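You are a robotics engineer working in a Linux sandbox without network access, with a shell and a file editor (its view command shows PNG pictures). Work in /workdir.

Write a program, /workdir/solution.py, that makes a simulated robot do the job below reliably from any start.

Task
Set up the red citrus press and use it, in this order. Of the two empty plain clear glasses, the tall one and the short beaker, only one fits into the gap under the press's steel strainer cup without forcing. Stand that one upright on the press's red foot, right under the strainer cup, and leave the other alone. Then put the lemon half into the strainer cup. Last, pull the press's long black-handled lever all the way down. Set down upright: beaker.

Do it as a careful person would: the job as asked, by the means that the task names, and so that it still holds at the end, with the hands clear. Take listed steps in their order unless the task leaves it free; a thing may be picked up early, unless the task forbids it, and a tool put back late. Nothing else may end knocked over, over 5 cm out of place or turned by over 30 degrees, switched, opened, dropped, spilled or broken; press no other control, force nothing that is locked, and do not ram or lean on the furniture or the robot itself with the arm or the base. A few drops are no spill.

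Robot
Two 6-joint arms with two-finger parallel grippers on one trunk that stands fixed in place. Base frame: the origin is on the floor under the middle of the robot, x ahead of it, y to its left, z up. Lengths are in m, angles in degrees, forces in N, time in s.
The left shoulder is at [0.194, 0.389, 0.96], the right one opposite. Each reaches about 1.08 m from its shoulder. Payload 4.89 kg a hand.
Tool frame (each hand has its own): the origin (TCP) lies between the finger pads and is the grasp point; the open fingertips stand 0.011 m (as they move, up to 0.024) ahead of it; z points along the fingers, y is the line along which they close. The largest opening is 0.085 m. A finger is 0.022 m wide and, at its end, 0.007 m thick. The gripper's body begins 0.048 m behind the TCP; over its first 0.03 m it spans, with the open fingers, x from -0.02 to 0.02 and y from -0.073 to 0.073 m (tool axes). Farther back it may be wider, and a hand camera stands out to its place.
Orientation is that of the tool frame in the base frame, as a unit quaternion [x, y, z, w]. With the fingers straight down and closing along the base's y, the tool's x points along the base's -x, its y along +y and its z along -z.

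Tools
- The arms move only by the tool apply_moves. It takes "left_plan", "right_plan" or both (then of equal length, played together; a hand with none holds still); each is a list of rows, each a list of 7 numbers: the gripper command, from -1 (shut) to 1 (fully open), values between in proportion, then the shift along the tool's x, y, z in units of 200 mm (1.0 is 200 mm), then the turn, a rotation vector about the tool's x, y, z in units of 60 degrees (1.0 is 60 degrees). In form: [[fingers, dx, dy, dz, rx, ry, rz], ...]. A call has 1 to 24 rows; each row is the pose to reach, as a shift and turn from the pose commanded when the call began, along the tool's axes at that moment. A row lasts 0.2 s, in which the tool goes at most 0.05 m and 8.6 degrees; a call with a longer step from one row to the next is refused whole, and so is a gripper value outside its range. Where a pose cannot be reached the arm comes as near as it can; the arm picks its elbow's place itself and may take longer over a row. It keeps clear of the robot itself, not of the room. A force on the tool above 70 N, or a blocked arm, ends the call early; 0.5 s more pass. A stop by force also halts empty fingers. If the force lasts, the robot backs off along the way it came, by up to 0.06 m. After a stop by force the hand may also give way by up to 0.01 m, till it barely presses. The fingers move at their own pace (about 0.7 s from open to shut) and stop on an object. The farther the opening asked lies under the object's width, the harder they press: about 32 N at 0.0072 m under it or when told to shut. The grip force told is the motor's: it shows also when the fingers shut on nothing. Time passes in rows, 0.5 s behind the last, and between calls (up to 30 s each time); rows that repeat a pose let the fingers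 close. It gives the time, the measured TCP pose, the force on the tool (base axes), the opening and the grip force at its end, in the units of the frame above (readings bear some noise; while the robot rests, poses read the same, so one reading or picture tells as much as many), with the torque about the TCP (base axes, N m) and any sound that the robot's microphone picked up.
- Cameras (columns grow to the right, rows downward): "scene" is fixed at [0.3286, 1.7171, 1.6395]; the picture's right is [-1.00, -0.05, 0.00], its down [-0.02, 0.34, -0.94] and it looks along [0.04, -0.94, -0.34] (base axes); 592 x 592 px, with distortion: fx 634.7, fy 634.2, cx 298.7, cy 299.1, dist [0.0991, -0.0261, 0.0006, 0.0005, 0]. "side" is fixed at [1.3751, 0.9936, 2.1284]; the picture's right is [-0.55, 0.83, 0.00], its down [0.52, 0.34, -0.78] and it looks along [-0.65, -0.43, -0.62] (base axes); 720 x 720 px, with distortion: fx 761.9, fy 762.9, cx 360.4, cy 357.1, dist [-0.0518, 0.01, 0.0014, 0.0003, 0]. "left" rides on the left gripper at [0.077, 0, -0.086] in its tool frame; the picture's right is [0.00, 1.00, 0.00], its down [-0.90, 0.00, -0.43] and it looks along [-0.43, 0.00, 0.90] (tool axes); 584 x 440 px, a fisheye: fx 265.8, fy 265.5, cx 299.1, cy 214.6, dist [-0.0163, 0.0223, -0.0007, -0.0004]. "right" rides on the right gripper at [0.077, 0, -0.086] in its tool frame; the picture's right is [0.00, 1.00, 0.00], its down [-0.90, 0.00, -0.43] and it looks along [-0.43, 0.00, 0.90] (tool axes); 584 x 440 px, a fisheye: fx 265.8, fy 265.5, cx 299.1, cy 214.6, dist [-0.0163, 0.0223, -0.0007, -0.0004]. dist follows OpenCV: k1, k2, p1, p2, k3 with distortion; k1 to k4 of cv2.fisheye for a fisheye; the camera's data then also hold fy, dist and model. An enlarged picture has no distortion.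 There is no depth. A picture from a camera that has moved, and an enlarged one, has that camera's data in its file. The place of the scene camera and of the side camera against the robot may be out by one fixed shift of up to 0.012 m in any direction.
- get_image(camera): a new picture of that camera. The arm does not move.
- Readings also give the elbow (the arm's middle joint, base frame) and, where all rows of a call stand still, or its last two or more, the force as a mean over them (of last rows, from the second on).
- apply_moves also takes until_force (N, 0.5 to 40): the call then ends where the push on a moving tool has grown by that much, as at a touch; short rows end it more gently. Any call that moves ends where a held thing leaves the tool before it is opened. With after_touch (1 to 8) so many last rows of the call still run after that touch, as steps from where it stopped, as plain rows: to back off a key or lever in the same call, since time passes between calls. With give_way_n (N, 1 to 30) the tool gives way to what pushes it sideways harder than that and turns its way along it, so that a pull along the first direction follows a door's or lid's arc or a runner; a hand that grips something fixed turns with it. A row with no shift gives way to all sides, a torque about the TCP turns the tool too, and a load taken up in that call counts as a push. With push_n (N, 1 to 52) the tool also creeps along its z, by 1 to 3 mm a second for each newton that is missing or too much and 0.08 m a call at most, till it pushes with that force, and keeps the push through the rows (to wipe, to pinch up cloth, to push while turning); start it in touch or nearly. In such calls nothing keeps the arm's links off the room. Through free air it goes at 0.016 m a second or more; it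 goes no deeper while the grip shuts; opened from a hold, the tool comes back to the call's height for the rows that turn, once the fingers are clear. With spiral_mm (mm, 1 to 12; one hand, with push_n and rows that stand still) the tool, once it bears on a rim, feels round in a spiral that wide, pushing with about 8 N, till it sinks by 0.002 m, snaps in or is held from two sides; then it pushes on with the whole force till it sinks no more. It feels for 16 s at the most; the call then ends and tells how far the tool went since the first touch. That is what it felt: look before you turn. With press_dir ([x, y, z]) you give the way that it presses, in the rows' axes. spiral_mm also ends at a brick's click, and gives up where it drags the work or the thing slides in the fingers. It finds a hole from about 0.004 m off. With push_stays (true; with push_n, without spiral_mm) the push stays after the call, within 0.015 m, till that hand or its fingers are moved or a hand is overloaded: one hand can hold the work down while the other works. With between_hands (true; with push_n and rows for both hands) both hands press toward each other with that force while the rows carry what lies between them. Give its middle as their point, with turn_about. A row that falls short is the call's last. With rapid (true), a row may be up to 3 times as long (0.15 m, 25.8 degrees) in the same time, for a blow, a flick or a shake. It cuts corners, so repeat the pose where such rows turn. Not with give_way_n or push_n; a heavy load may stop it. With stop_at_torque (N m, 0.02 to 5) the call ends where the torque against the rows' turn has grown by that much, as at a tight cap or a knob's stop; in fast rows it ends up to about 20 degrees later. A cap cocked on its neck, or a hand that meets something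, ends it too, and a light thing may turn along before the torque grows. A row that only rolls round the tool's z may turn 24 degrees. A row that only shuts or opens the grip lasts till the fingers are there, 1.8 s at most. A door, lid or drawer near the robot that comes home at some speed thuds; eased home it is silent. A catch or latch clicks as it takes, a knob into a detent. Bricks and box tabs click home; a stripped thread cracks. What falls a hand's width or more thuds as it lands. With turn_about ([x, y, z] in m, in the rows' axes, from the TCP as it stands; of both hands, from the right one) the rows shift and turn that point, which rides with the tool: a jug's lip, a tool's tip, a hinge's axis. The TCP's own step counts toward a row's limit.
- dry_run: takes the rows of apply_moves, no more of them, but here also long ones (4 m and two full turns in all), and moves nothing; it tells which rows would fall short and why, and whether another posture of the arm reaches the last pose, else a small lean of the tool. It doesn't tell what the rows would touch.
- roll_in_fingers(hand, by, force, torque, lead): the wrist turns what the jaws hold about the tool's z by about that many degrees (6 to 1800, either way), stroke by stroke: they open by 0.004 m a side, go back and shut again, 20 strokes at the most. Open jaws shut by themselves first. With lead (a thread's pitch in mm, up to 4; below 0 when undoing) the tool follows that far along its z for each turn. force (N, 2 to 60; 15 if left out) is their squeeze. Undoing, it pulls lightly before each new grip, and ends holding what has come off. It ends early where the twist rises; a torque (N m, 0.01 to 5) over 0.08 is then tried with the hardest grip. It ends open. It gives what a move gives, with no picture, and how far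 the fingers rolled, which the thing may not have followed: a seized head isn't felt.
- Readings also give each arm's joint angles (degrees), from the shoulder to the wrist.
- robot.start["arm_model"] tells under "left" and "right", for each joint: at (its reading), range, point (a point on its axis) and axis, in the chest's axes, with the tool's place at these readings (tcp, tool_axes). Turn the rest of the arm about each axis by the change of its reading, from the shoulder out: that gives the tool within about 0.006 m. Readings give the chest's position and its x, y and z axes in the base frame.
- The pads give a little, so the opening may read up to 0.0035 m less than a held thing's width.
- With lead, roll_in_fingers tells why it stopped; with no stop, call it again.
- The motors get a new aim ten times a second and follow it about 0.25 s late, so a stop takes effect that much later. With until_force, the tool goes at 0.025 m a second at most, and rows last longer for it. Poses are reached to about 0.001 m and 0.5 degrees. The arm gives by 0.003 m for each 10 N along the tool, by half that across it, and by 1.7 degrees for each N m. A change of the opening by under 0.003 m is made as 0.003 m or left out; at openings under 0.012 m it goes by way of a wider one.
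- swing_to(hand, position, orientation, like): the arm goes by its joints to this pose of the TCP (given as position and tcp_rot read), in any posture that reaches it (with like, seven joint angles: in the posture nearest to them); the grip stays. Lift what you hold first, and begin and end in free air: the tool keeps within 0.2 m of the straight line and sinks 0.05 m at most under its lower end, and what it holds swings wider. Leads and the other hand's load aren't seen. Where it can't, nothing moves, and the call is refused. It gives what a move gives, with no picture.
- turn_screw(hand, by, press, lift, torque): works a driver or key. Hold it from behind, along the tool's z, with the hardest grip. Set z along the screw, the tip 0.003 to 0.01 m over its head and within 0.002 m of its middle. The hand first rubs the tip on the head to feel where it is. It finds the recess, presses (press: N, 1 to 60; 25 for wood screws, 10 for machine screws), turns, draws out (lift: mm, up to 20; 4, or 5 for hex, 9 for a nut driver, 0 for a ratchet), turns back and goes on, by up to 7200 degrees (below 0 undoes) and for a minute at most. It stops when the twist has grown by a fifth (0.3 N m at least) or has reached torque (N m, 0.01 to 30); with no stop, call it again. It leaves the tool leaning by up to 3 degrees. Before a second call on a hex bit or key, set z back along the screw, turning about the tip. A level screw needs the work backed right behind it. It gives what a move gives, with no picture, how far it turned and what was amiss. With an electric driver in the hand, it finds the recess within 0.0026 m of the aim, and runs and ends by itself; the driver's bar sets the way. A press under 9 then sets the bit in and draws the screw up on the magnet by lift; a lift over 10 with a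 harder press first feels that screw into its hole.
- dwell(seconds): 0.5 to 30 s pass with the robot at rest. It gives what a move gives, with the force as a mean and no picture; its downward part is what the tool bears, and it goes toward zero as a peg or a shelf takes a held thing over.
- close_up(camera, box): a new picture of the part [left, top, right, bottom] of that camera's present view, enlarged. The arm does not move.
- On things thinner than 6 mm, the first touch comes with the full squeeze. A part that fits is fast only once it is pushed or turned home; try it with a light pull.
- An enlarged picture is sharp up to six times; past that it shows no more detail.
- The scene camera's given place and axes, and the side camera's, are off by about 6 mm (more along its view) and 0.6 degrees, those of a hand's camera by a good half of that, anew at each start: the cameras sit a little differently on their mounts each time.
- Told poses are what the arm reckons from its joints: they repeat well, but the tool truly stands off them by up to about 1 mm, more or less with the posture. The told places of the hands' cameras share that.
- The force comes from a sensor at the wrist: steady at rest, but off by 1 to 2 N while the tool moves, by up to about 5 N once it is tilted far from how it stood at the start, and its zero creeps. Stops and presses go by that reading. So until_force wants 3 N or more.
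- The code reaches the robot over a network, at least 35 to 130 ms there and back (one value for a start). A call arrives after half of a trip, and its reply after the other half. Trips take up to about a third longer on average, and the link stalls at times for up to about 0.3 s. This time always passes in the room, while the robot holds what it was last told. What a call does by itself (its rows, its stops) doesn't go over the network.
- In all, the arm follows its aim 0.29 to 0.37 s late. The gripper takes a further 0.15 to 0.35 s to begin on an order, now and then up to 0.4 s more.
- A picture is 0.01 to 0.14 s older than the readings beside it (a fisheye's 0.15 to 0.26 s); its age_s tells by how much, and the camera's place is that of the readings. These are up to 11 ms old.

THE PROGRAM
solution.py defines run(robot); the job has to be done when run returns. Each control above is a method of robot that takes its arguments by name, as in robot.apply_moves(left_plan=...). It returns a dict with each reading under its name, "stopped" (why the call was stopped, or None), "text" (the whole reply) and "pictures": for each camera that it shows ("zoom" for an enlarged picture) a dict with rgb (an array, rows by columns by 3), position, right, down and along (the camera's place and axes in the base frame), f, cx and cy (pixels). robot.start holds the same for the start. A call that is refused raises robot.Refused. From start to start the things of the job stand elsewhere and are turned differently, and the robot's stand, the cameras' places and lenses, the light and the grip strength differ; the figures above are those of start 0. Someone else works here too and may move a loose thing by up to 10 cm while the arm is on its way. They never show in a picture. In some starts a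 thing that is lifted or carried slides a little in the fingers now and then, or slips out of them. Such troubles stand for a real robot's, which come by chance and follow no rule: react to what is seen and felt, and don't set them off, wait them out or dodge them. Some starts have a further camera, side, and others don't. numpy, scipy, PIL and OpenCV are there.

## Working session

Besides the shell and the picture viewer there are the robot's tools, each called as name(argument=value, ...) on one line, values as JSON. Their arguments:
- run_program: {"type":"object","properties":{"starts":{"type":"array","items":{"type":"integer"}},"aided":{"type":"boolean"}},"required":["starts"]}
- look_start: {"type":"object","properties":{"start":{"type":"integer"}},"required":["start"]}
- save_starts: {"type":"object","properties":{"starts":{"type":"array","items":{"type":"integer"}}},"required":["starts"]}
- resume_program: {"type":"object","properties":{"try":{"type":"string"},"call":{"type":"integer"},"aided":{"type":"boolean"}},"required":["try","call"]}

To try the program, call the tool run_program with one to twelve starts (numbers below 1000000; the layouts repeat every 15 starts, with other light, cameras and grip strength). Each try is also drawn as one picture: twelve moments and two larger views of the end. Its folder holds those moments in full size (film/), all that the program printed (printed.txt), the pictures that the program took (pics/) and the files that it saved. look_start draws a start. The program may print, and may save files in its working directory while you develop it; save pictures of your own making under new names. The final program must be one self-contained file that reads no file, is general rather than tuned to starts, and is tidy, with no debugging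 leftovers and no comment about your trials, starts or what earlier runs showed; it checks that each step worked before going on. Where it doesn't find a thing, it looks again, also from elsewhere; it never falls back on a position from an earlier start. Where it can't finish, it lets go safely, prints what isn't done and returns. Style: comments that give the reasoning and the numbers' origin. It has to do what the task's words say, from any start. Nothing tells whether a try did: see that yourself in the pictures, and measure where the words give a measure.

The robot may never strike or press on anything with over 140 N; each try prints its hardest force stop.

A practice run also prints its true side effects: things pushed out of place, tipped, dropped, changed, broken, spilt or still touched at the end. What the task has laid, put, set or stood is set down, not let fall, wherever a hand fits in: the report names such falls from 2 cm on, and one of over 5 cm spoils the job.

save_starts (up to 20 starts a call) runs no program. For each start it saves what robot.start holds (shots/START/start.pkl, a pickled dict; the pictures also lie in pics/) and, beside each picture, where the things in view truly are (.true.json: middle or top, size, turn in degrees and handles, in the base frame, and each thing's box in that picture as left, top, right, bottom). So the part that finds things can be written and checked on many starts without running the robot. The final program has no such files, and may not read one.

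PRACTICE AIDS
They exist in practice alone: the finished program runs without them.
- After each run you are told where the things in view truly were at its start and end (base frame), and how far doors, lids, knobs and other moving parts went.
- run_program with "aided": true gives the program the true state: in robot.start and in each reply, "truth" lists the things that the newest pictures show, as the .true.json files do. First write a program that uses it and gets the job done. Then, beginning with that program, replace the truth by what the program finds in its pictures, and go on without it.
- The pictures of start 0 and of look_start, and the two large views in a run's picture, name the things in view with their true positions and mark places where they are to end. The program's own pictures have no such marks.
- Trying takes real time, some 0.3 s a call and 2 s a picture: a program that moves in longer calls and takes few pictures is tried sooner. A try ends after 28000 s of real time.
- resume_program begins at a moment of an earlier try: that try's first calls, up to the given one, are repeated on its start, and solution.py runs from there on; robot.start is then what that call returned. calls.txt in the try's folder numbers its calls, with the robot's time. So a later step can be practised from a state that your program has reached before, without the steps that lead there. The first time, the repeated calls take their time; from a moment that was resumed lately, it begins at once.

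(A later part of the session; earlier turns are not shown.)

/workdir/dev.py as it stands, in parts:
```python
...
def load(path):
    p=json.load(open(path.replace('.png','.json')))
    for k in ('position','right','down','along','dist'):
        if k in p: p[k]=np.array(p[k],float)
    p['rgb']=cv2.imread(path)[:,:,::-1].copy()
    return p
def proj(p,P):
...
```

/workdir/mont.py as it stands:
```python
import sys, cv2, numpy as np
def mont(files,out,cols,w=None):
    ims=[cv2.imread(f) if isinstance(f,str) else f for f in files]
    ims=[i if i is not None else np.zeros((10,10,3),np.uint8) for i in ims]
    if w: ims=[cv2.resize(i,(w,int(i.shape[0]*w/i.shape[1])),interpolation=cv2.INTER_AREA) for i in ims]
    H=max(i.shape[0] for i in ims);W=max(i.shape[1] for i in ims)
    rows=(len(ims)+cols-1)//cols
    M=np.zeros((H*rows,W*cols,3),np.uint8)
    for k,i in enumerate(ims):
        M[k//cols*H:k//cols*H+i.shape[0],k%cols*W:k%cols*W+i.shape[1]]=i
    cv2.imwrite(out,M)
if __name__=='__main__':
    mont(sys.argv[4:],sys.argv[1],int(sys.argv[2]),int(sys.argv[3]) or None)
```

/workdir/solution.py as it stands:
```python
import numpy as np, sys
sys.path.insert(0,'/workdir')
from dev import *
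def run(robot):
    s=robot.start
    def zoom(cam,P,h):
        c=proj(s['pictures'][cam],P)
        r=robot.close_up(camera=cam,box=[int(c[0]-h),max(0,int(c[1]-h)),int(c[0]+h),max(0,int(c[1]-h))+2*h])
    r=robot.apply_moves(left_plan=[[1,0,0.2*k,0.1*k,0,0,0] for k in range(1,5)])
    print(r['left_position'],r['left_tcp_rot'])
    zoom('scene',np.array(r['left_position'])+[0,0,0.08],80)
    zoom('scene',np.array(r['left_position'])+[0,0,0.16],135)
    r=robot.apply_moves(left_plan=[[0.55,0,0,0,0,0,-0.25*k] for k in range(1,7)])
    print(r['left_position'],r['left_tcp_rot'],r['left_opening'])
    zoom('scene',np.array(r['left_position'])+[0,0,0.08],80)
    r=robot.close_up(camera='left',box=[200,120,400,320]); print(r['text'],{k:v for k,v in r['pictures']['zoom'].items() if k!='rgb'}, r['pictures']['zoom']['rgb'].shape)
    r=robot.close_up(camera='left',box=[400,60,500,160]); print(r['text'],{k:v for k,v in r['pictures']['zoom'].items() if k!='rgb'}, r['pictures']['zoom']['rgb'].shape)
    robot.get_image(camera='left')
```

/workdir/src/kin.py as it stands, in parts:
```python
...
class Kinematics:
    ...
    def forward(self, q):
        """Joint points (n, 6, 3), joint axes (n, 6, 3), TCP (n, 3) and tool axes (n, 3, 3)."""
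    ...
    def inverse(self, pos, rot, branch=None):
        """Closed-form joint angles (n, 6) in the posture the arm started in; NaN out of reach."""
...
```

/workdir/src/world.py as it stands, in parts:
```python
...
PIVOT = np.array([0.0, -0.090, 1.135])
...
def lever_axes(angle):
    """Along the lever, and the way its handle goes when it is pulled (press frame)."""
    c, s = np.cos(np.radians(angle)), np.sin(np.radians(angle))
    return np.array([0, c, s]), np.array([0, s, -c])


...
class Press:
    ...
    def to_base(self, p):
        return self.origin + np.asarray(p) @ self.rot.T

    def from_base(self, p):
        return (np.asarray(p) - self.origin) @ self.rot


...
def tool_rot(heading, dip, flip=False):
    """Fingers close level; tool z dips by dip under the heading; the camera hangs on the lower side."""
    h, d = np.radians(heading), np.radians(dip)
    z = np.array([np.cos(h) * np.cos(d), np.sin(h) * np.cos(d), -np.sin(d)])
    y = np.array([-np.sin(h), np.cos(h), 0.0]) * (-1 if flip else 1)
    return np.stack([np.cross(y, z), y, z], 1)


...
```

```bash
cd /workdir; cat > exp1.py <<'E'
import sys, json; sys.path.insert(0,'/workdir/src'); sys.path.insert(0,'/workdir')
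from world import *
import dev
np.set_printoptions(precision=4,suppress=True,linewidth=150)
class A:
    def __init__(s,robot,hand):
        s.robot,s.hand=robot,hand; s.kin=Kinematics(robot.start,hand); s.read(robot.start); s.grip=1.0
    def read(s,r):
        h=s.hand; s.r=r
        s.pos=np.array(r[h+'_position']); s.rot=Rotation.from_quat(r[h+'_tcp_rot']).as_matrix(); s.opening=r[h+'_opening']; s.force=np.array(r[h+'_force'])
        s.q=np.radians(r[h+'_joint angles'])[Kinematics.JOINTS]
    def move(s,poses,grip=None,speed=0.2,tag='',**kw):
        if grip is not None: s.grip=2*grip/0.085-1
        rows=[]; p0,r0=s.pos,s.rot
        for p,r in poses:
            rv=Rotation.from_matrix(r0.T@r).as_rotvec()
            n=max(1,int(np.ceil(max(np.linalg.norm(p-p0)/(0.2*speed),np.degrees(np.linalg.norm(rv))/8))))
            rows+=[(p0+(p-p0)*k/n,r0@Rotation.from_rotvec(rv*k/n).as_matrix()) for k in range(1,n+1)]
            p0,r0=p,r
        for i in range(0,len(rows),20):
            plan=[[s.grip,*((p-s.pos)@s.rot/0.2),*(Rotation.from_matrix(s.rot.T@r).as_rotvec(degrees=True)/60)] for p,r in rows[i:i+20]]
            r=s.robot.apply_moves(**{s.hand+'_plan':np.round(plan,5).tolist()},**kw); s.read(r)
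            if r['stopped']: break
        extra=[l for l in r['text'].split('\n') if not l.startswith(('left_','right_','chest','clock')) and 'joints allow' not in l]
        print(f"{r['clock']:6.1f} {tag} err",(s.pos-poses[-1][0])*1e3,'F',s.force,'T',r[s.hand+'_torque'],'open',s.opening,r[s.hand+'_grip_force'],r['stopped'],extra)
        return r
    def travel(s,p,r,grip=None,tag=''):
        q1=s.kin.inverse(p[None],r[None])[0]; q0=s.kin.inverse(s.pos[None],s.rot[None])[0]
        n=max(2,int(np.degrees(np.abs(q1-q0).max())/5))
        _,_,P,R=s.kin.forward(q0+(q1-q0)*np.linspace(0,1,n)[1:,None])
        return s.move(list(zip(P,R)),grip,tag=tag)
def run(robot):
    arms={h:A(robot,h) for h in('left','right')}; L=arms['left']
    th={t['name']:t for t in robot.start['truth']}
    def shot(cam='side',tag=''):
        r=robot.get_image(camera=cam)
        for t in r['truth']: th[t['name']]=t
        print('   truth',tag,[(t['name'],t['centre'],t.get('tilt',t.get('now'))) for t in r['truth'] if t['name'] in('juice beaker','lemon half','press lever')])
    t=th["press's strainer"]; pr=Press(t['top'][0],t['top'][1],np.radians(t['yaw']))
    W=lambda p,R:(pr.to_base(p),pr.rot@R)
    hd=-45 if t['yaw']==0 else -90
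    R=tool_rot(hd,32); d=np.array([np.cos(np.radians(hd)),np.sin(np.radians(hd)),0])
    def G(): 
        b=pr.from_base(th['juice beaker']['centre']); b[2]=0.948; return b-0.004*d
    L.travel(*W(G()-0.06*d+[0,0,0.2],R),tag='above'); shot('left'); shot()
    L.move([W(G()-0.04*d+[0,0,0.09],R)],tag='pre'); shot('left'); shot()
    L.move([W(G()-0.02*d+[0,0,0.03],R),W(G(),R)],speed=0.1,tag='in'); shot('left')
    g=G()
    L.move([W(g,R)],grip=0,tag='close'); shot('left')
    L.move([W(g+[0,0,0.02],R)],speed=0.05,tag='lift'); shot('left')
    e=np.array([0,0,0.968])-0.004*d
    L.move([W(e-0.14*d,R)],speed=0.12,tag='entry'); shot('left'); shot()
    L.move([W(e,R)],speed=0.08,tag='under'); shot('left'); shot()
    L.move([W(e-[0,0,0.015],R)],speed=0.01,until_force=4,tag='down'); shot()
    L.move([(L.pos,L.rot)],grip=0.085,tag='open')
    L.move([W(e-0.12*d,R),W(e-0.16*d+[0,0,0.15],R)],speed=0.12,tag='out'); shot('left'); shot()
    hd=-75 if t['yaw']==0 else -100
    R=tool_rot(hd,70); d=np.array([np.cos(np.radians(hd)),np.sin(np.radians(hd)),0])
    def M():
        b=pr.from_base(th['lemon half']['centre']); b[2]=0.922; return b
    L.travel(*W(M()+[0,0,0.2],R),tag='above lemon'); shot('left'); shot()
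    L.move([W(M()+[0,0,0.08],R)],grip=0.075,tag='pre'); shot('left')
    L.move([W(M()+[0,0,0.03],R)],tag='pre2')
    L.move([W(M()+[0,0,0.005],R)],speed=0.01,until_force=4,tag='touch'); print('   touch z',L.pos[2]-0.922); shot('left')
    L.move([(L.pos+[0,0,0.006],L.rot)],tag='up')
    L.move([(L.pos,L.rot)],grip=0,tag='close'); shot('left'); h=L.pos[2]-0.922
    m=M()
    L.move([W(m+[0,0,0.05],R)],speed=0.08,tag='lift'); shot('left'); shot()
    L.move([W(np.array([0,0.13,1.1+h]),R),W(np.array([0,0,1.1+h]),R)],speed=0.12,tag='over'); shot('left'); shot()
    L.move([W(np.array([0,0,1.065+h]),R)],speed=0.01,until_force=4,tag='down'); print('   h',h,L.pos[2]-1.075); shot('left'); shot()
    L.move([(L.pos,L.rot)],grip=L.opening+0.006,tag='open')
    L.move([W(np.array([0,0,1.115+h]),R)],speed=0.05,tag='up'); shot('left')
    L.move([W(np.array([0,0.15,1.25]),R),W(np.array([-0.05,0.35,1.3]),R)],grip=0.085,tag='away'); shot()
    if t['yaw']==0: H,beta,gam=arms['right'],0,0
    else: H,beta,gam=L,0,60
    def LP(ang,back=0):
        al,ah=lever_axes(ang)
        side=np.cos(np.radians(beta))*np.array([1,0,0])+np.sin(np.radians(beta))*ah
        z=np.cos(np.radians(gam))*side-np.sin(np.radians(gam))*al
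        y=np.cross(al,side)
        return W(PIVOT+.28*al-back*z,np.stack([np.cross(y,z),y,z],1))
    if H is L: H.travel(*W(np.array([-0.05,0.2,1.55]),R),tag='via')
    else: H.move([(H.pos+[-0.08,0,0.1],H.rot)])
    H.travel(*LP(100,0.11),tag='pre lever'); shot(H.hand); shot()
    H.move([LP(100)],speed=0.1,tag='in'); shot(H.hand)
    H.move([LP(100)],grip=0,tag='close')
    for a in range(100,0,-10):
        H.move([LP(a-k) for k in (2.5,5,7.5,10)],speed=0.1,tag=f'pull {a-10}')
        if a in(70,30,10): shot()
    H.move([LP(-k) for k in (1,2,3,4,5)],until_force=15,tag='end'); shot(); shot(H.hand)
    H.move([(H.pos,H.rot)],grip=0.06,tag='open')
    H.move([LP(0,0.1)],speed=0.1,tag='back'); shot(H.hand)
    robot.dwell(seconds=3); shot()
E
cp exp1.py solution.py
```

```text
(no output)
```

run_program(starts=[3], aided=true)

```text
start 3: the program ran to its end; ended at 95 s after 79 calls; force stops 0; side effects: none; picture: runs/005_start3/film.png
truly, at the start (base frame, m): juice beaker middle [0.748, 0.181, 0.943], turned -13.0 degrees; foot of the press top [0.65, 0.01, 0.912], turned 0.0 degrees; lemon half middle [0.88, 0.448, 0.94], turned 108.0 degrees; press's strainer top [0.65, 0.01, 1.075], turned 0.0 degrees; press lever middle [0.65, -0.101, 1.298], turned to 100.0 degrees (shut 100.0, open 0.0); syrup pump middle [0.815, -0.001, 1.094], slid to -0.0 (shut 0.0, open 0.013)
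truly, at the end (base frame, m): juice beaker middle [0.651, 0.01, 0.955], turned -14.0 degrees; foot of the press top [0.65, 0.01, 0.912], turned 0.0 degrees; lemon half middle [0.65, 0.01, 1.093], turned 108.0 degrees; press's strainer top [0.65, 0.01, 1.075], turned 0.0 degrees; press lever middle [0.65, -0.101, 1.298], turned to 100.0 degrees (shut 100.0, open 0.0); syrup pump middle [0.815, -0.001, 1.094], slid to -0.0 (shut 0.0, open 0.013); sugar syrup bottle middle [0.815, -0.02, 0.981], turned 180.0 degrees; wooden board middle [0.839, 0.435, 0.911], turned 3.0 degrees; lid middle [0.94, 0.01, 1.066], turned 170.0 degrees
truly, parts that move: press lever turns from 100 (shut) to 0 (open) degrees: 100 at the start, 1.2 to 100 on the way, 100 at the end; syrup pump slides from 0 (shut) to 13 (open) mm: -0 at the start, -0 to -0 on the way, -0 at the end; top bar drawer unit drawer slides from 0 (shut) to 475 (open) mm: 0 at the start, 0 to 0 on the way, 0 at the end; second bar drawer unit drawer slides from 0 (shut) to 475 (open) mm: 0 at the start, 0 to 0 on the way, 0 at the end
ne []
  73.5 pull 70 err [-0.4     0.5344  0.0861] F [-1.8  0.4  4.4] T [-0.33, -0.16, -0.14] open 0.0264 25.5 None []
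  75.0 pull 60 err [-0.4     0.1     0.3129] F [-0.4  1.9  5.9] T [-0.35, -0.28, -0.13] open 0.0264 25.7 None []
   truth  [('juice beaker', [0.651, 0.01, 0.955], 0), ('lemon half', [0.65, 0.01, 1.093], 0), ('press lever', [0.65, 0.009, 1.273], 60.0)]
  76.7 pull 50 err [-0.4     0.5195  0.1076] F [-2.3  1.8  4.2] T [-0.47, -0.21, -0.13] open 0.0264 25.8 None []
  78.3 pull 40 err [-0.4    -0.0924  0.3195] F [-2.   2.3  4.7] T [-0.42, 0.05, -0.26] open 0.0264 26.3 None []
  79.8 pull 30 err [-0.4     0.7129 -0.6   ] F [-2.1  3.5  5. ] T [-0.53, -0.2, -0.26] open 0.0264 25.5 None []
  81.4 pull 20 err [-0.3     0.1861 -0.1656] F [-2.2  1.3  3.3] T [-0.37, -0.24, -0.2] open 0.0264 25.5 None []
   truth  [('juice beaker', [0.651, 0.01, 0.955], 0), ('lemon half', [0.65, 0.01, 1.093], 0), ('press lever', [0.65, 0.077, 1.184], 19.9)]
  83.1 pull 10 err [-0.3    -0.1462  0.4785] F [-5.1  2.3  2.9] T [-0.21, -0.01, -0.12] open 0.0264 25.9 None []
  84.7 pull 0 err [-0.2 -0.   5.9] F [-3.1  3.5 15.6] T [-0.11, 0.1, -0.01] open 0.0264 25.5 None ['heard: thud']
   truth  [('juice beaker', [0.651, 0.01, 0.955], 0), ('lemon half', [0.65, 0.01, 1.092], 0), ('press lever', [0.65, 0.085, 1.13], 1.2)]
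  86.2 end err [-0.1     0.8655 30.8036] F [0.  4.2 9.7] T [0.13, -0.06, -0.28] open 0.0267 26.2 stopped in row 3 (right hand): the force on the tool changed by as much as was asked; the commanded pose now lies on the row's line, as far along as the tool got ["stopped in row 3 (right hand): the force on the tool changed by as much as was asked; the commanded pose now lies on the row's line, as far along as the tool got"]
   truth  [('juice beaker', [0.651, 0.01, 0.955], 0), ('lemon half', [0.65, 0.01, 1.092], 0), ('press lever', [0.65, 0.085, 1.131], 1.3)]
   truth  [('juice beaker', [0.651, 0.01, 0.955], 0), ('lemon half', [0.65, 0.01, 1.092], 0), ('press lever', [0.65, 0.085, 1.131], 1.3)]
  89.0 open err [ 0.1 -0.1  2.3] F [0.2 0.7 1.5] T [-0.12, -0.11, -0.19] open 0.0604 0.1 None []
  90.9 back err [ 0.2 -0.  -6.1] F [0.2 0.9 0.6] T [-0.13, -0.13, -0.19] open 0.0601 0.0 None []
   truth  [('juice beaker', [0.651, 0.01, 0.955], 0), ('lemon half', [0.65, 0.01, 1.093], 0), ('press lever', [0.65, -0.101, 1.298], 100.0)]
   truth  [('juice beaker', [0.651, 0.01, 0.955], 0), ('lemon half', [0.65, 0.01, 1.093], 0), ('press lever', [0.65, -0.101, 1.298], 100.0)]
```

```bash
cd /workdir; head -52 runs/005_start3/printed.txt | grep -v truth | cut -c1-220; grep -c . runs/005_start3/printed.txt
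```

```text
   3.8 above err [-0.2579  0.045   0.1536] F [-1.4 -0.1  2. ] T [0.17, 0.13, 0.02] open 0.0851 0.0 None []
   5.4 pre err [ 0.5127 -0.0127  0.4   ] F [-1.1 -0.6  2.1] T [0.21, 0.17, 0.06] open 0.0851 0.1 None []
   7.6 in err [ 0.1284  0.0716 -1.4   ] F [-1.  -0.4  2.1] T [0.17, 0.17, 0.02] open 0.0851 0.1 None []
   9.7 close err [-0.3716  0.1716  0.6   ] F [-1.1 -0.2  2. ] T [0.14, 0.16, 0.02] open 0.0644 25.7 None []
  11.0 lift err [0.2284 0.1716 0.2   ] F [-1.1 -0.1  0.8] T [0.15, 0.15, -0.02] open 0.0644 25.6 None []
  13.8 entry err [-0.2766 -0.0234 -0.9   ] F [-1.1 -0.5  0.9] T [0.21, 0.17, 0.05] open 0.0644 25.8 None []
  16.5 under err [ 0.1284 -0.0284  0.7   ] F [-1.3 -0.1  0.7] T [0.13, 0.12, 0.0] open 0.0644 25.5 None []
  18.8 down err [0.3284 0.1716 7.7   ] F [-0.9  0.   3.5] T [0.19, 0.23, -0.01] open 0.0644 25.6 stopped in row 7 (left hand): the force on the tool changed by as much as was asked; the commanded pose now lies on the row
  20.5 open err [ 0.  -0.1  0. ] F [-1.   0.1  2.8] T [0.21, 0.23, -0.02] open 0.0851 0.0 None []
  23.8 out err [ 0.2655 -0.6655  0.6   ] F [-1.4 -0.5  2. ] T [0.21, 0.12, 0.04] open 0.0851 0.1 None []
  28.9 above lemon err [-0.5902  0.3783  1.4277] F [0.4 0.3 0.3] T [-0.02, 0.07, -0.07] open 0.0851 0.1 None []
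  31.1 pre err [ 0.1  0.3 -0.6] F [0.3 0.8 0.6] T [-0.08, 0.07, -0.05] open 0.0752 0.1 None []
  32.4 pre2 err [-0.3 -0.2  0.2] F [0.7 0.4 0.4] T [-0.03, 0.1, -0.07] open 0.0752 0.0 None []
  35.1 touch err [-0.4 -0.2 11.7] F [0.3 0.6 1.8] T [-0.06, 0.08, -0.04] open 0.0756 0.1 stopped in row 10 (left hand): the force on the tool changed by as much as was asked; the commanded pose now lies on the row's line
   touch z 0.016699999999999937
  36.2 up err [0.  0.2 0. ] F [0.4 0.7 0.5] T [-0.06, 0.09, -0.08] open 0.0752 0.1 None []
  38.2 close err [-0.1 -0.1  0.3] F [0.5 1.  0.4] T [-0.09, 0.07, -0.09] open 0.0528 25.5 None []
  39.5 lift err [-0.1  0.4 -0.5] F [ 0.4  0.7 -0.5] T [-0.1, 0.08, -0.1] open 0.0528 25.1 None []
  46.2 over err [-0.1 -0.8  0.4] F [ 0.2  0.7 -0.5] T [-0.11, 0.04, -0.06] open 0.0528 25.5 None []
  50.2 down err [-0.2  0.7  9.9] F [0.7 0.4 1.4] T [-0.01, 0.03, -0.05] open 0.0528 25.8 stopped in row 16 (left hand): the force on the tool changed by as much as was asked; the commanded pose now lies on the row's line
   h 0.02299999999999991 0.022900000000000142
  51.8 open err [0. 0. 0.] F [0.5 0.3 0.6] T [0.01, 0.07, -0.05] open 0.0587 0.0 None []
  53.6 up err [-0.3 -0.1  0. ] F [0.7 0.4 0.2] T [-0.04, 0.13, -0.09] open 0.0584 0.0 None []
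  56.7 away err [ 1.   0.8 -2.1] F [0.2 0.1 0.4] T [0.01, 0.02, -0.07] open 0.0851 0.1 None []
  58.4  err [ 0.1 -0.3 -0.4] F [ 0.2  0.2 -0.4] T [-0.02, 0.04, -0.02] open 0.0851 0.2 None []
78
```

View /workdir/runs/005_start3/film.png

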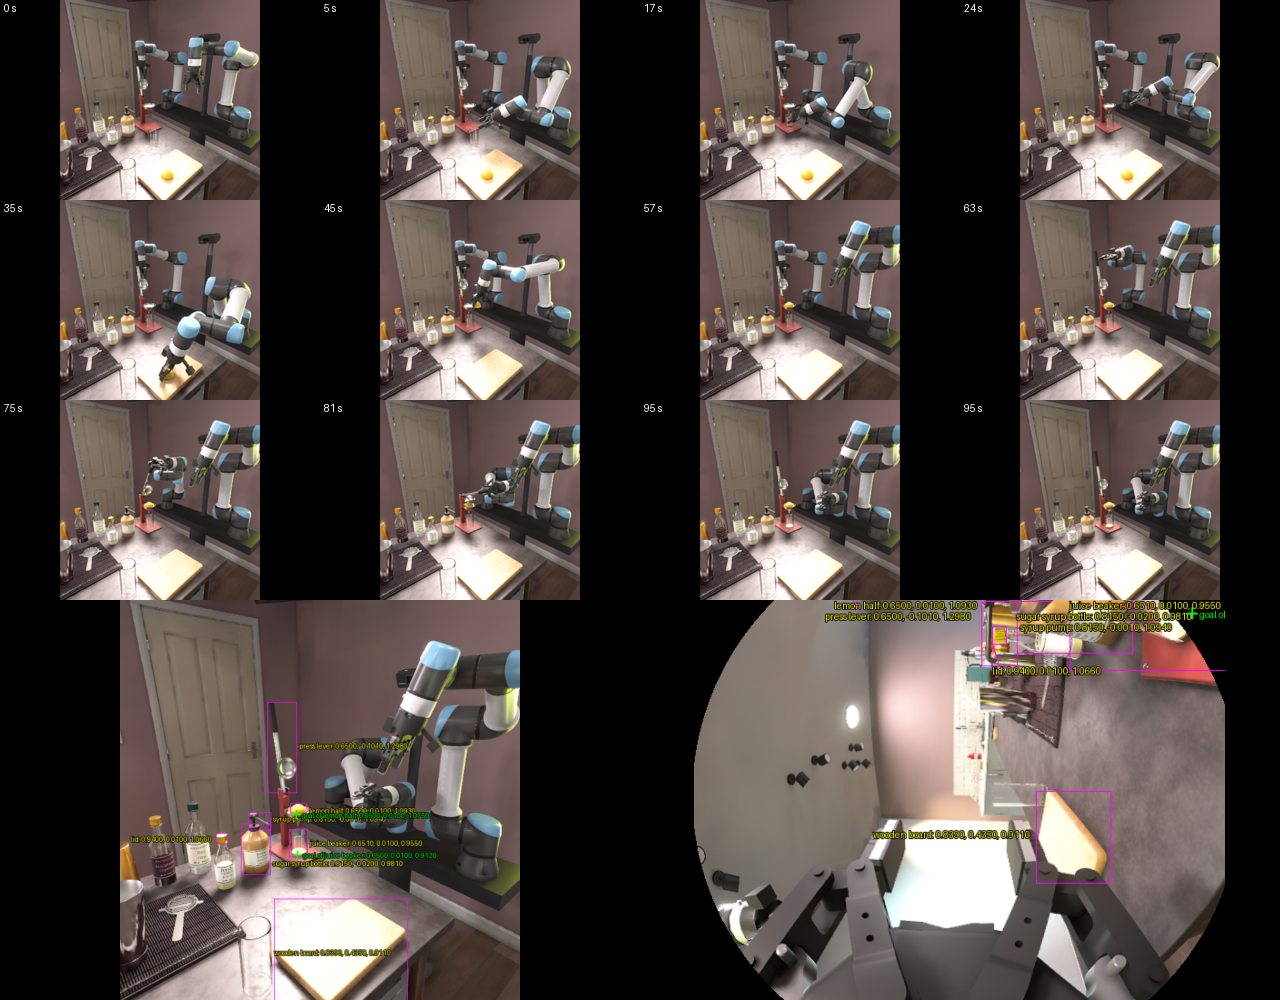

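```bash
cd /workdir; ls runs/005_start3/pics/*left.png runs/005_start3/pics/*right.png | xargs -n1 basename | tr '\n' ' '; R=runs/005_start3/pics; python3 mont.py v/a.jpg 4 440 $(ls $R/*left.png | tail -n +2 | head -16); python3 - <<'E'
import cv2,glob
from mont import mont
a=cv2.imread('runs/005_start3/film/11_95s.png'); print(a.shape)
h=a.shape[0]/592
c=a[int(230*h):int(430*h),int(160*h):int(360*h)]
f=sorted(glob.glob('runs/005_start3/pics/*side.png'))
mont([cv2.resize(c,(500,500),interpolation=cv2.INTER_CUBIC),f[-3]],'v/b.jpg',2,500)
E
```

```text
000_left.png 000_right.png 002_left.png 006_left.png 009_left.png 011_left.png 014_left.png 016_left.png 020_left.png 027_left.png 031_left.png 034_left.png 038_left.png 041_left.png 043_left.png 048_left.png 052_left.png 056_left.png 064_right.png 067_right.png 087_right.png 091_right.png (400, 640, 3)
```

View /workdir/v/a.jpg

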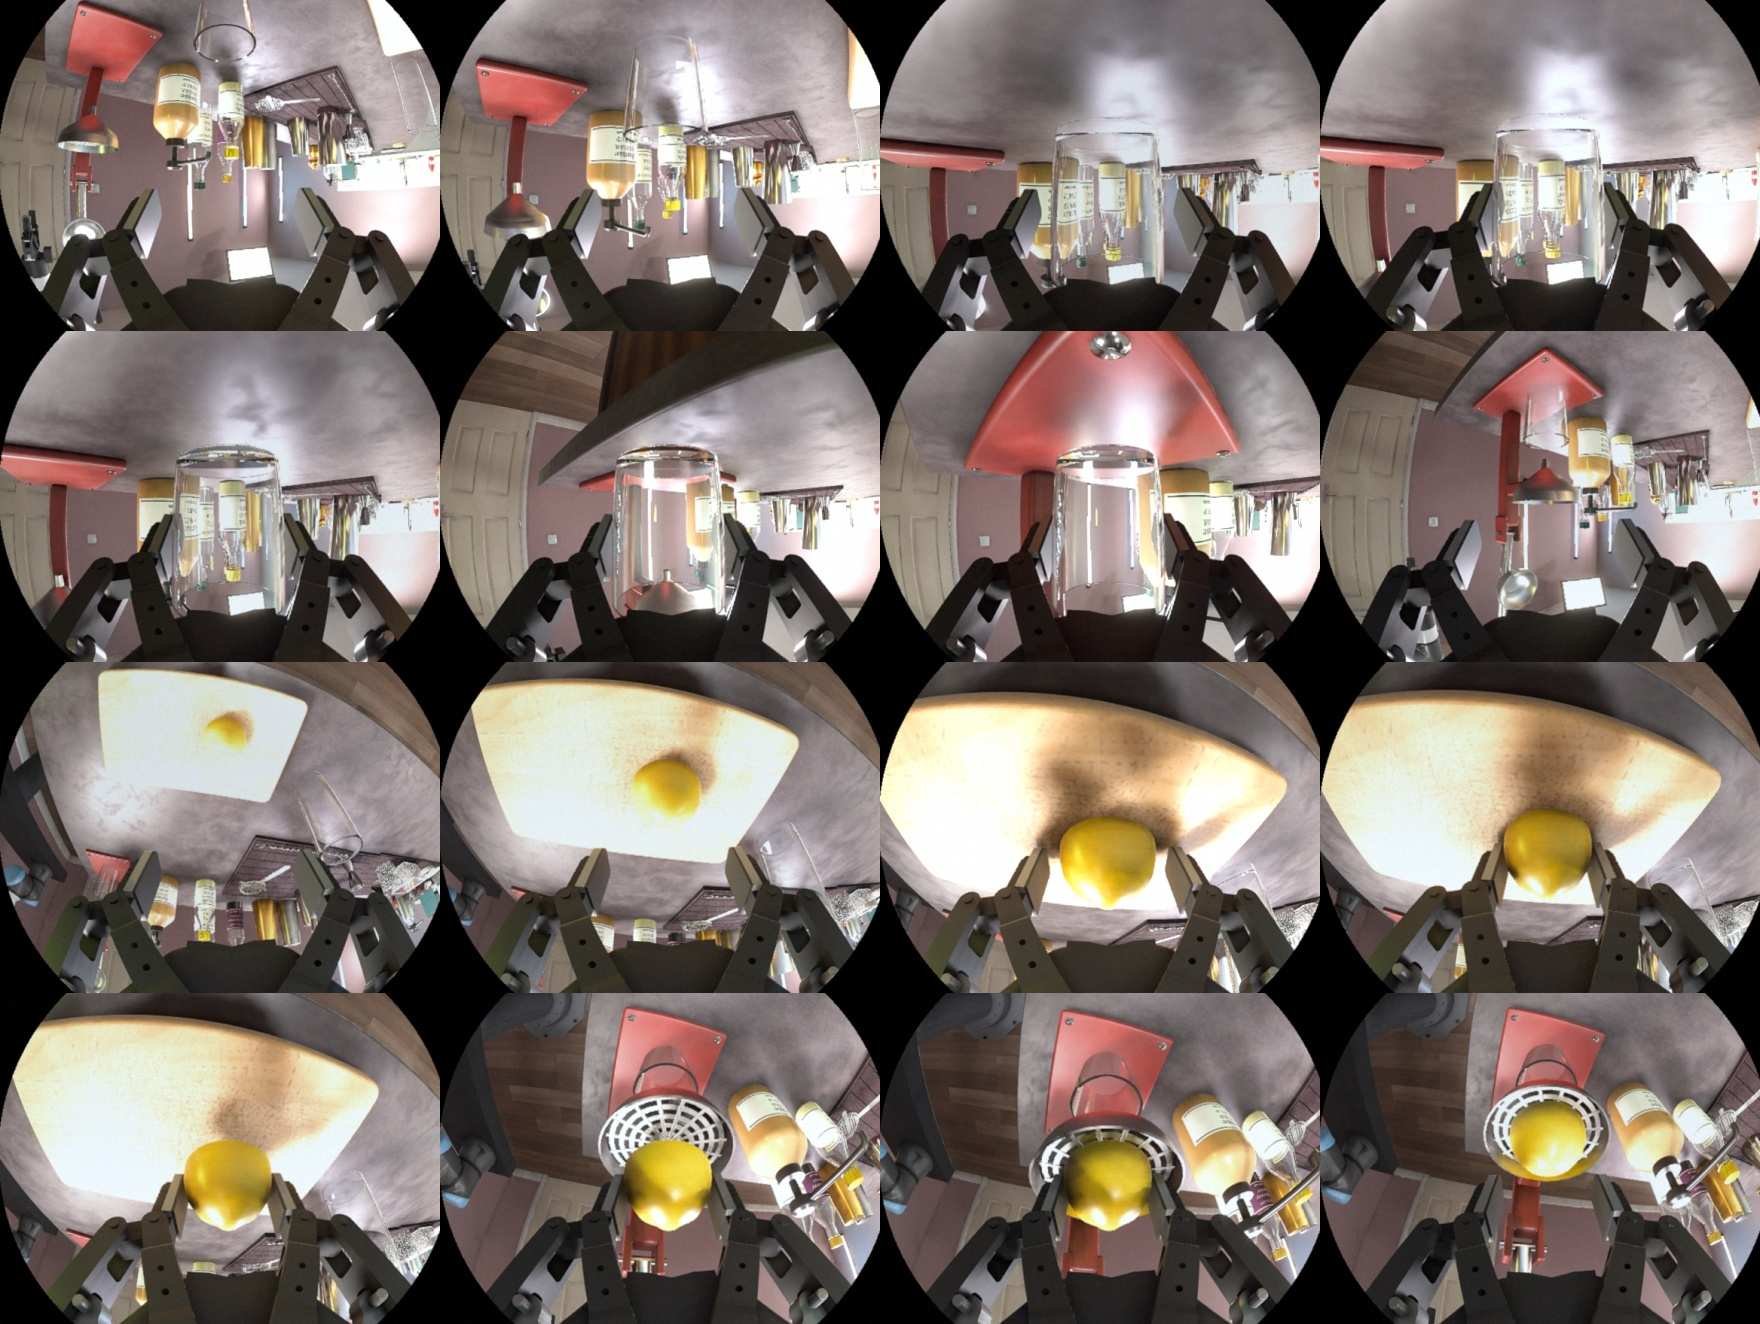

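View /workdir/v/b.jpg

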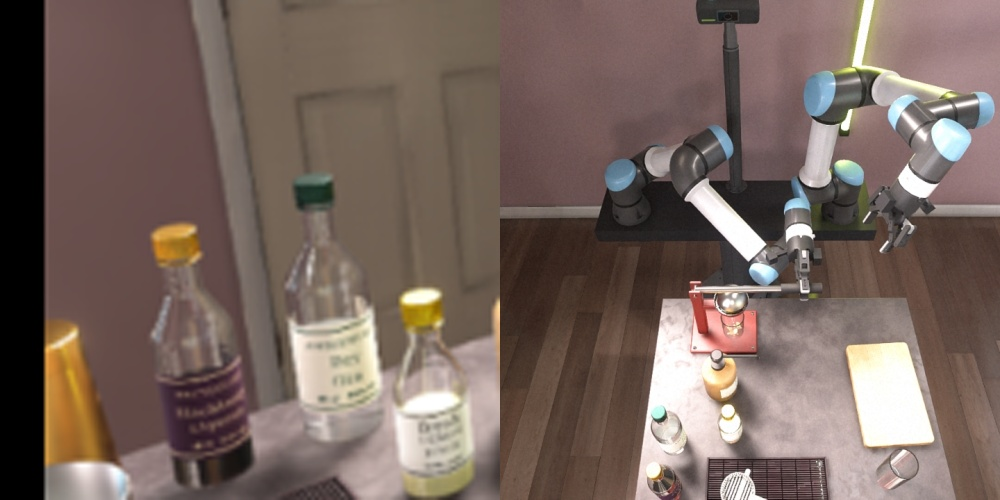

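```bash
cd /workdir; tail -22 runs/005_start3/calls.txt | tr '\n' ';'; cat > solution.py <<'E'
exec(open('/workdir/exp1.py').read().split('def run(robot)')[0])
import pickle
def run(robot):
    s0=pickle.load(open('/workdir/shots/3/start.pkl','rb'))
    robot.start.setdefault('arm_model',s0['arm_model'])
    H=A(robot,'right'); H.grip=-1
    pr=Press(0.65,0.01,0); W=lambda p,R:(pr.to_base(p),pr.rot@R)
    sc=s0['pictures']['scene']; c=dev.proj(sc,[0.65,0.01,1.02])
    def shot():
        r=robot.close_up(camera='scene',box=[int(c[0]-60),int(c[1]-60),int(c[0]+60),int(c[1]+60)])
        print('   truth',[(t['name'],t['centre'],t.get('tilt',t.get('now'))) for t in r['truth'] if t['name'] in('lemon half','press lever')])
    def LP(ang,back=0):
        al,ah=lever_axes(ang); side=np.array([1.,0,0]); z=side; y=np.cross(al,side)
        return W(PIVOT+.28*al-back*z,np.stack([np.cross(y,z),y,z],1))
    def at(a,tag):
        r=H.move([LP(a)],speed=0.02,tag=tag); shot()
    shot()
    for a in (8,6,4,3,2,1,0,-1,-2):
        at(a,f'to {a}')
    r=robot.dwell(seconds=3); H.read(r); print(H.force,r['text'][-200:]); shot()
    at(3,'back 3'); at(10,'back 10')
    for a in (30,60,90,97,100):
        H.move([LP(a-k) for k in (15,10,5,0) if a-k>10 and (a<95 or k==0)],speed=0.1,tag=f'up {a}')
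    shot()
E
```

```text
58 68.6 s apply_moves;59 70.2 s apply_moves;60 71.9 s apply_moves;61 73.5 s apply_moves;62 75.0 s apply_moves;63 75.2 s get_image;64 76.7 s apply_moves;65 78.3 s apply_moves;66 79.8 s apply_moves;67 81.4 s apply_moves;68 81.5 s get_image;69 83.1 s apply_moves;70 84.7 s apply_moves;71 84.8 s get_image;72 86.2 s apply_moves;73 86.3 s get_image;74 86.4 s get_image;75 89.0 s apply_moves;76 90.9 s apply_moves;77 91.0 s get_image;78 94.7 s dwell;79 94.8 s get_image;
```

resume_program(try="005_start3", call=69, aided=true)

```text
start 3: the program ran to its end; ended at 115 s after 31 calls; force stops 0; side effects: press lever is still touched; picture: runs/006_start3/film.png
truly, at the start (base frame, m): juice beaker middle [0.748, 0.181, 0.943], turned -13.0 degrees; foot of the press top [0.65, 0.01, 0.912], turned 0.0 degrees; lemon half middle [0.88, 0.448, 0.94], turned 108.0 degrees; press's strainer top [0.65, 0.01, 1.075], turned 0.0 degrees; press lever middle [0.65, -0.101, 1.298], turned to 100.0 degrees (shut 100.0, open 0.0); syrup pump middle [0.815, -0.001, 1.094], slid to -0.0 (shut 0.0, open 0.013)
truly, at the end (base frame, m): juice beaker middle [0.651, 0.01, 0.955], turned -14.0 degrees; foot of the press top [0.65, 0.01, 0.912], turned 0.0 degrees; lemon half middle [0.65, 0.01, 1.092], turned 108.0 degrees; press's strainer top [0.65, 0.01, 1.075], turned 0.0 degrees; press lever middle [0.65, -0.1, 1.298], turned to 99.9 degrees (shut 100.0, open 0.0); syrup pump middle [0.815, -0.001, 1.094], slid to -0.0 (shut 0.0, open 0.013); lid middle [0.965, -0.135, 1.136], turned 175.0 degrees
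truly, parts that move: press lever turns from 100 (shut) to 0 (open) degrees: 100 at the start, -0 to 100 on the way, 99.9 at the end; syrup pump slides from 0 (shut) to 13 (open) mm: -0 at the start, -0 to -0 on the way, -0 at the end; top bar drawer unit drawer slides from 0 (shut) to 475 (open) mm: 0 at the start, 0 to 0 on the way, 0 at the end; second bar drawer unit drawer slides from 0 (shut) to 475 (open) mm: 0 at the start, 0 to 0 on the way, 0 at the end
[-0.26, -0.27, -0.31] open 0.0264 25.5 None []
   truth [('lemon half', [0.65, 0.01, 1.093], 0), ('press lever', [0.65, 0.085, 1.135], 2.9)]
  90.2 to 2 err [ 0.1    -0.0294  0.9281] F [-5.2  1.1  4.9] T [-0.36, -0.24, -0.07] open 0.0264 26.0 None []
   truth [('lemon half', [0.65, 0.01, 1.093], 0), ('press lever', [0.65, 0.085, 1.133], 2.2)]
  91.5 to 1 err [ 0.1    -0.1574  2.5133] F [-3.4  2.1 10.3] T [-0.1, -0.1, 0.03] open 0.0264 25.9 None []
   truth [('lemon half', [0.65, 0.01, 1.092], 0), ('press lever', [0.65, 0.085, 1.131], 1.5)]
  92.7 to 0 err [ 0.2 -0.   4.6] F [-1.3  4.7 19.7] T [0.27, 0.02, -0.41] open 0.0264 25.9 None []
   truth [('lemon half', [0.65, 0.01, 1.092], 0), ('press lever', [0.65, 0.085, 1.13], 0.9)]
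  94.2 to -1 err [ 0.4    -0.1574  6.2867] F [ 0.   7.  31.9] T [0.26, 0.07, -0.25] open 0.0264 25.7 None []
   truth [('lemon half', [0.65, 0.01, 1.091], 0), ('press lever', [0.65, 0.085, 1.128], 0.3)]
  95.7 to -2 err [ 0.3    -0.3294  9.5719] F [ 6.1 13.2 52.8] T [0.28, -0.01, -0.32] open 0.0264 25.6 None []
   truth [('lemon half', [0.65, 0.01, 1.091], 0), ('press lever', [0.65, 0.085, 1.127], -0.0)]
[ 6.  12.9 53.2]  angles: [49.7, 54.7, 0.0, 61.5, 206.6, 139.5, -91.8]
right_elbow: [0.2788, -0.1512, 1.206]
chest position: [-0.0007, -0.0, 0.96]
chest axes: [[1.0, 0.0, 0.0009], [0.0, 1.0, 0.0], [-0.0009, 0.0, 1.0]]
   truth [('lemon half', [0.65, 0.01, 1.091], 0), ('press lever', [0.65, 0.085, 1.127], -0.0)]
 101.1 back 3 err [  0.1      0.2837 -14.3541] F [-1.4  4.4 22.2] T [-0.66, -0.14, -0.19] open 0.0264 25.9 None []
   truth [('lemon half', [0.65, 0.01, 1.091], 0), ('press lever', [0.65, 0.085, 1.127], 0.1)]
 104.6 back 10 err [ 0.4     1.0538 -9.2215] F [-0.6  7.5  5.1] T [-0.88, -0.39, -0.45] open 0.0267 25.9 None []
   truth [('lemon half', [0.65, 0.01, 1.092], 0), ('press lever', [0.65, 0.084, 1.15], 8.1)]
 107.2 up 30 err [ 0.5    -1.1871  0.6   ] F [1.  9.7 6.6] T [-0.37, -0.2, -0.35] open 0.0264 26.2 None []
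 109.9 up 60 err [ 0.4    -1.9    -0.2871] F [2.5 7.6 9.8] T [0.01, -0.14, -0.26] open 0.0264 25.3 None []
 112.7 up 90 err [ 0.4 -1.5 -1.6] F [2.1 2.  4.4] T [0.12, -0.2, -0.24] open 0.0264 26.1 None []
 113.8 up 97 err [ 0.5     0.4234 -1.5129] F [ 2.4  2.5 -0.6] T [0.13, -0.01, -0.24] open 0.0264 25.8 None []
 114.8 up 100 err [ 0.5     0.8215 -1.6462] F [ 2.8  3.5 -5.8] T [0.13, -0.22, -0.31] open 0.0264 26.0 None []
   truth [('lemon half', [0.65, 0.01, 1.092], 0), ('press lever', [0.65, -0.1, 1.298], 99.9)]
```

```bash
cd /workdir; head -9 runs/006_start3/printed.txt | cut -c1-200; python3 mont.py v/a.jpg 5 340 $(ls runs/006_start3/pics/*zoom.png | sed -n '1p;4p;7p;11p;14p')
```

```text
   truth [('lemon half', [0.65, 0.01, 1.093], 0), ('press lever', [0.65, 0.083, 1.156], 10.1)]
  84.6 to 8 err [-0.3     0.1249 -0.0685] F [-6.4  1.2  3.4] T [-0.38, 0.07, -0.04] open 0.0264 26.1 None []
   truth [('lemon half', [0.65, 0.01, 1.093], 0), ('press lever', [0.65, 0.084, 1.15], 8.0)]
  86.1 to 6 err [-0.1     0.0339 -0.268 ] F [-6.1  3.3  1.9] T [0.01, -0.08, -0.29] open 0.0264 26.1 None []
   truth [('lemon half', [0.65, 0.01, 1.093], 0), ('press lever', [0.65, 0.084, 1.144], 6.0)]
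  87.7 to 4 err [-0.1    -0.2179  0.2682] F [-6.   3.7  2.1] T [-0.01, 0.03, -0.36] open 0.0264 26.4 None ['heard: thud']
   truth [('lemon half', [0.65, 0.01, 1.093], 0), ('press lever', [0.65, 0.085, 1.139], 4.1)]
  88.9 to 3 err [ 0.1    -0.0163 -0.3541] F [-5.1  3.4  3. ] T [-0.26, -0.27, -0.31] open 0.0264 25.5 None []
   truth [('lemon half', [0.65, 0.01, 1.093], 0), ('press lever', [0.65, 0.085, 1.135], 2.9)]
```

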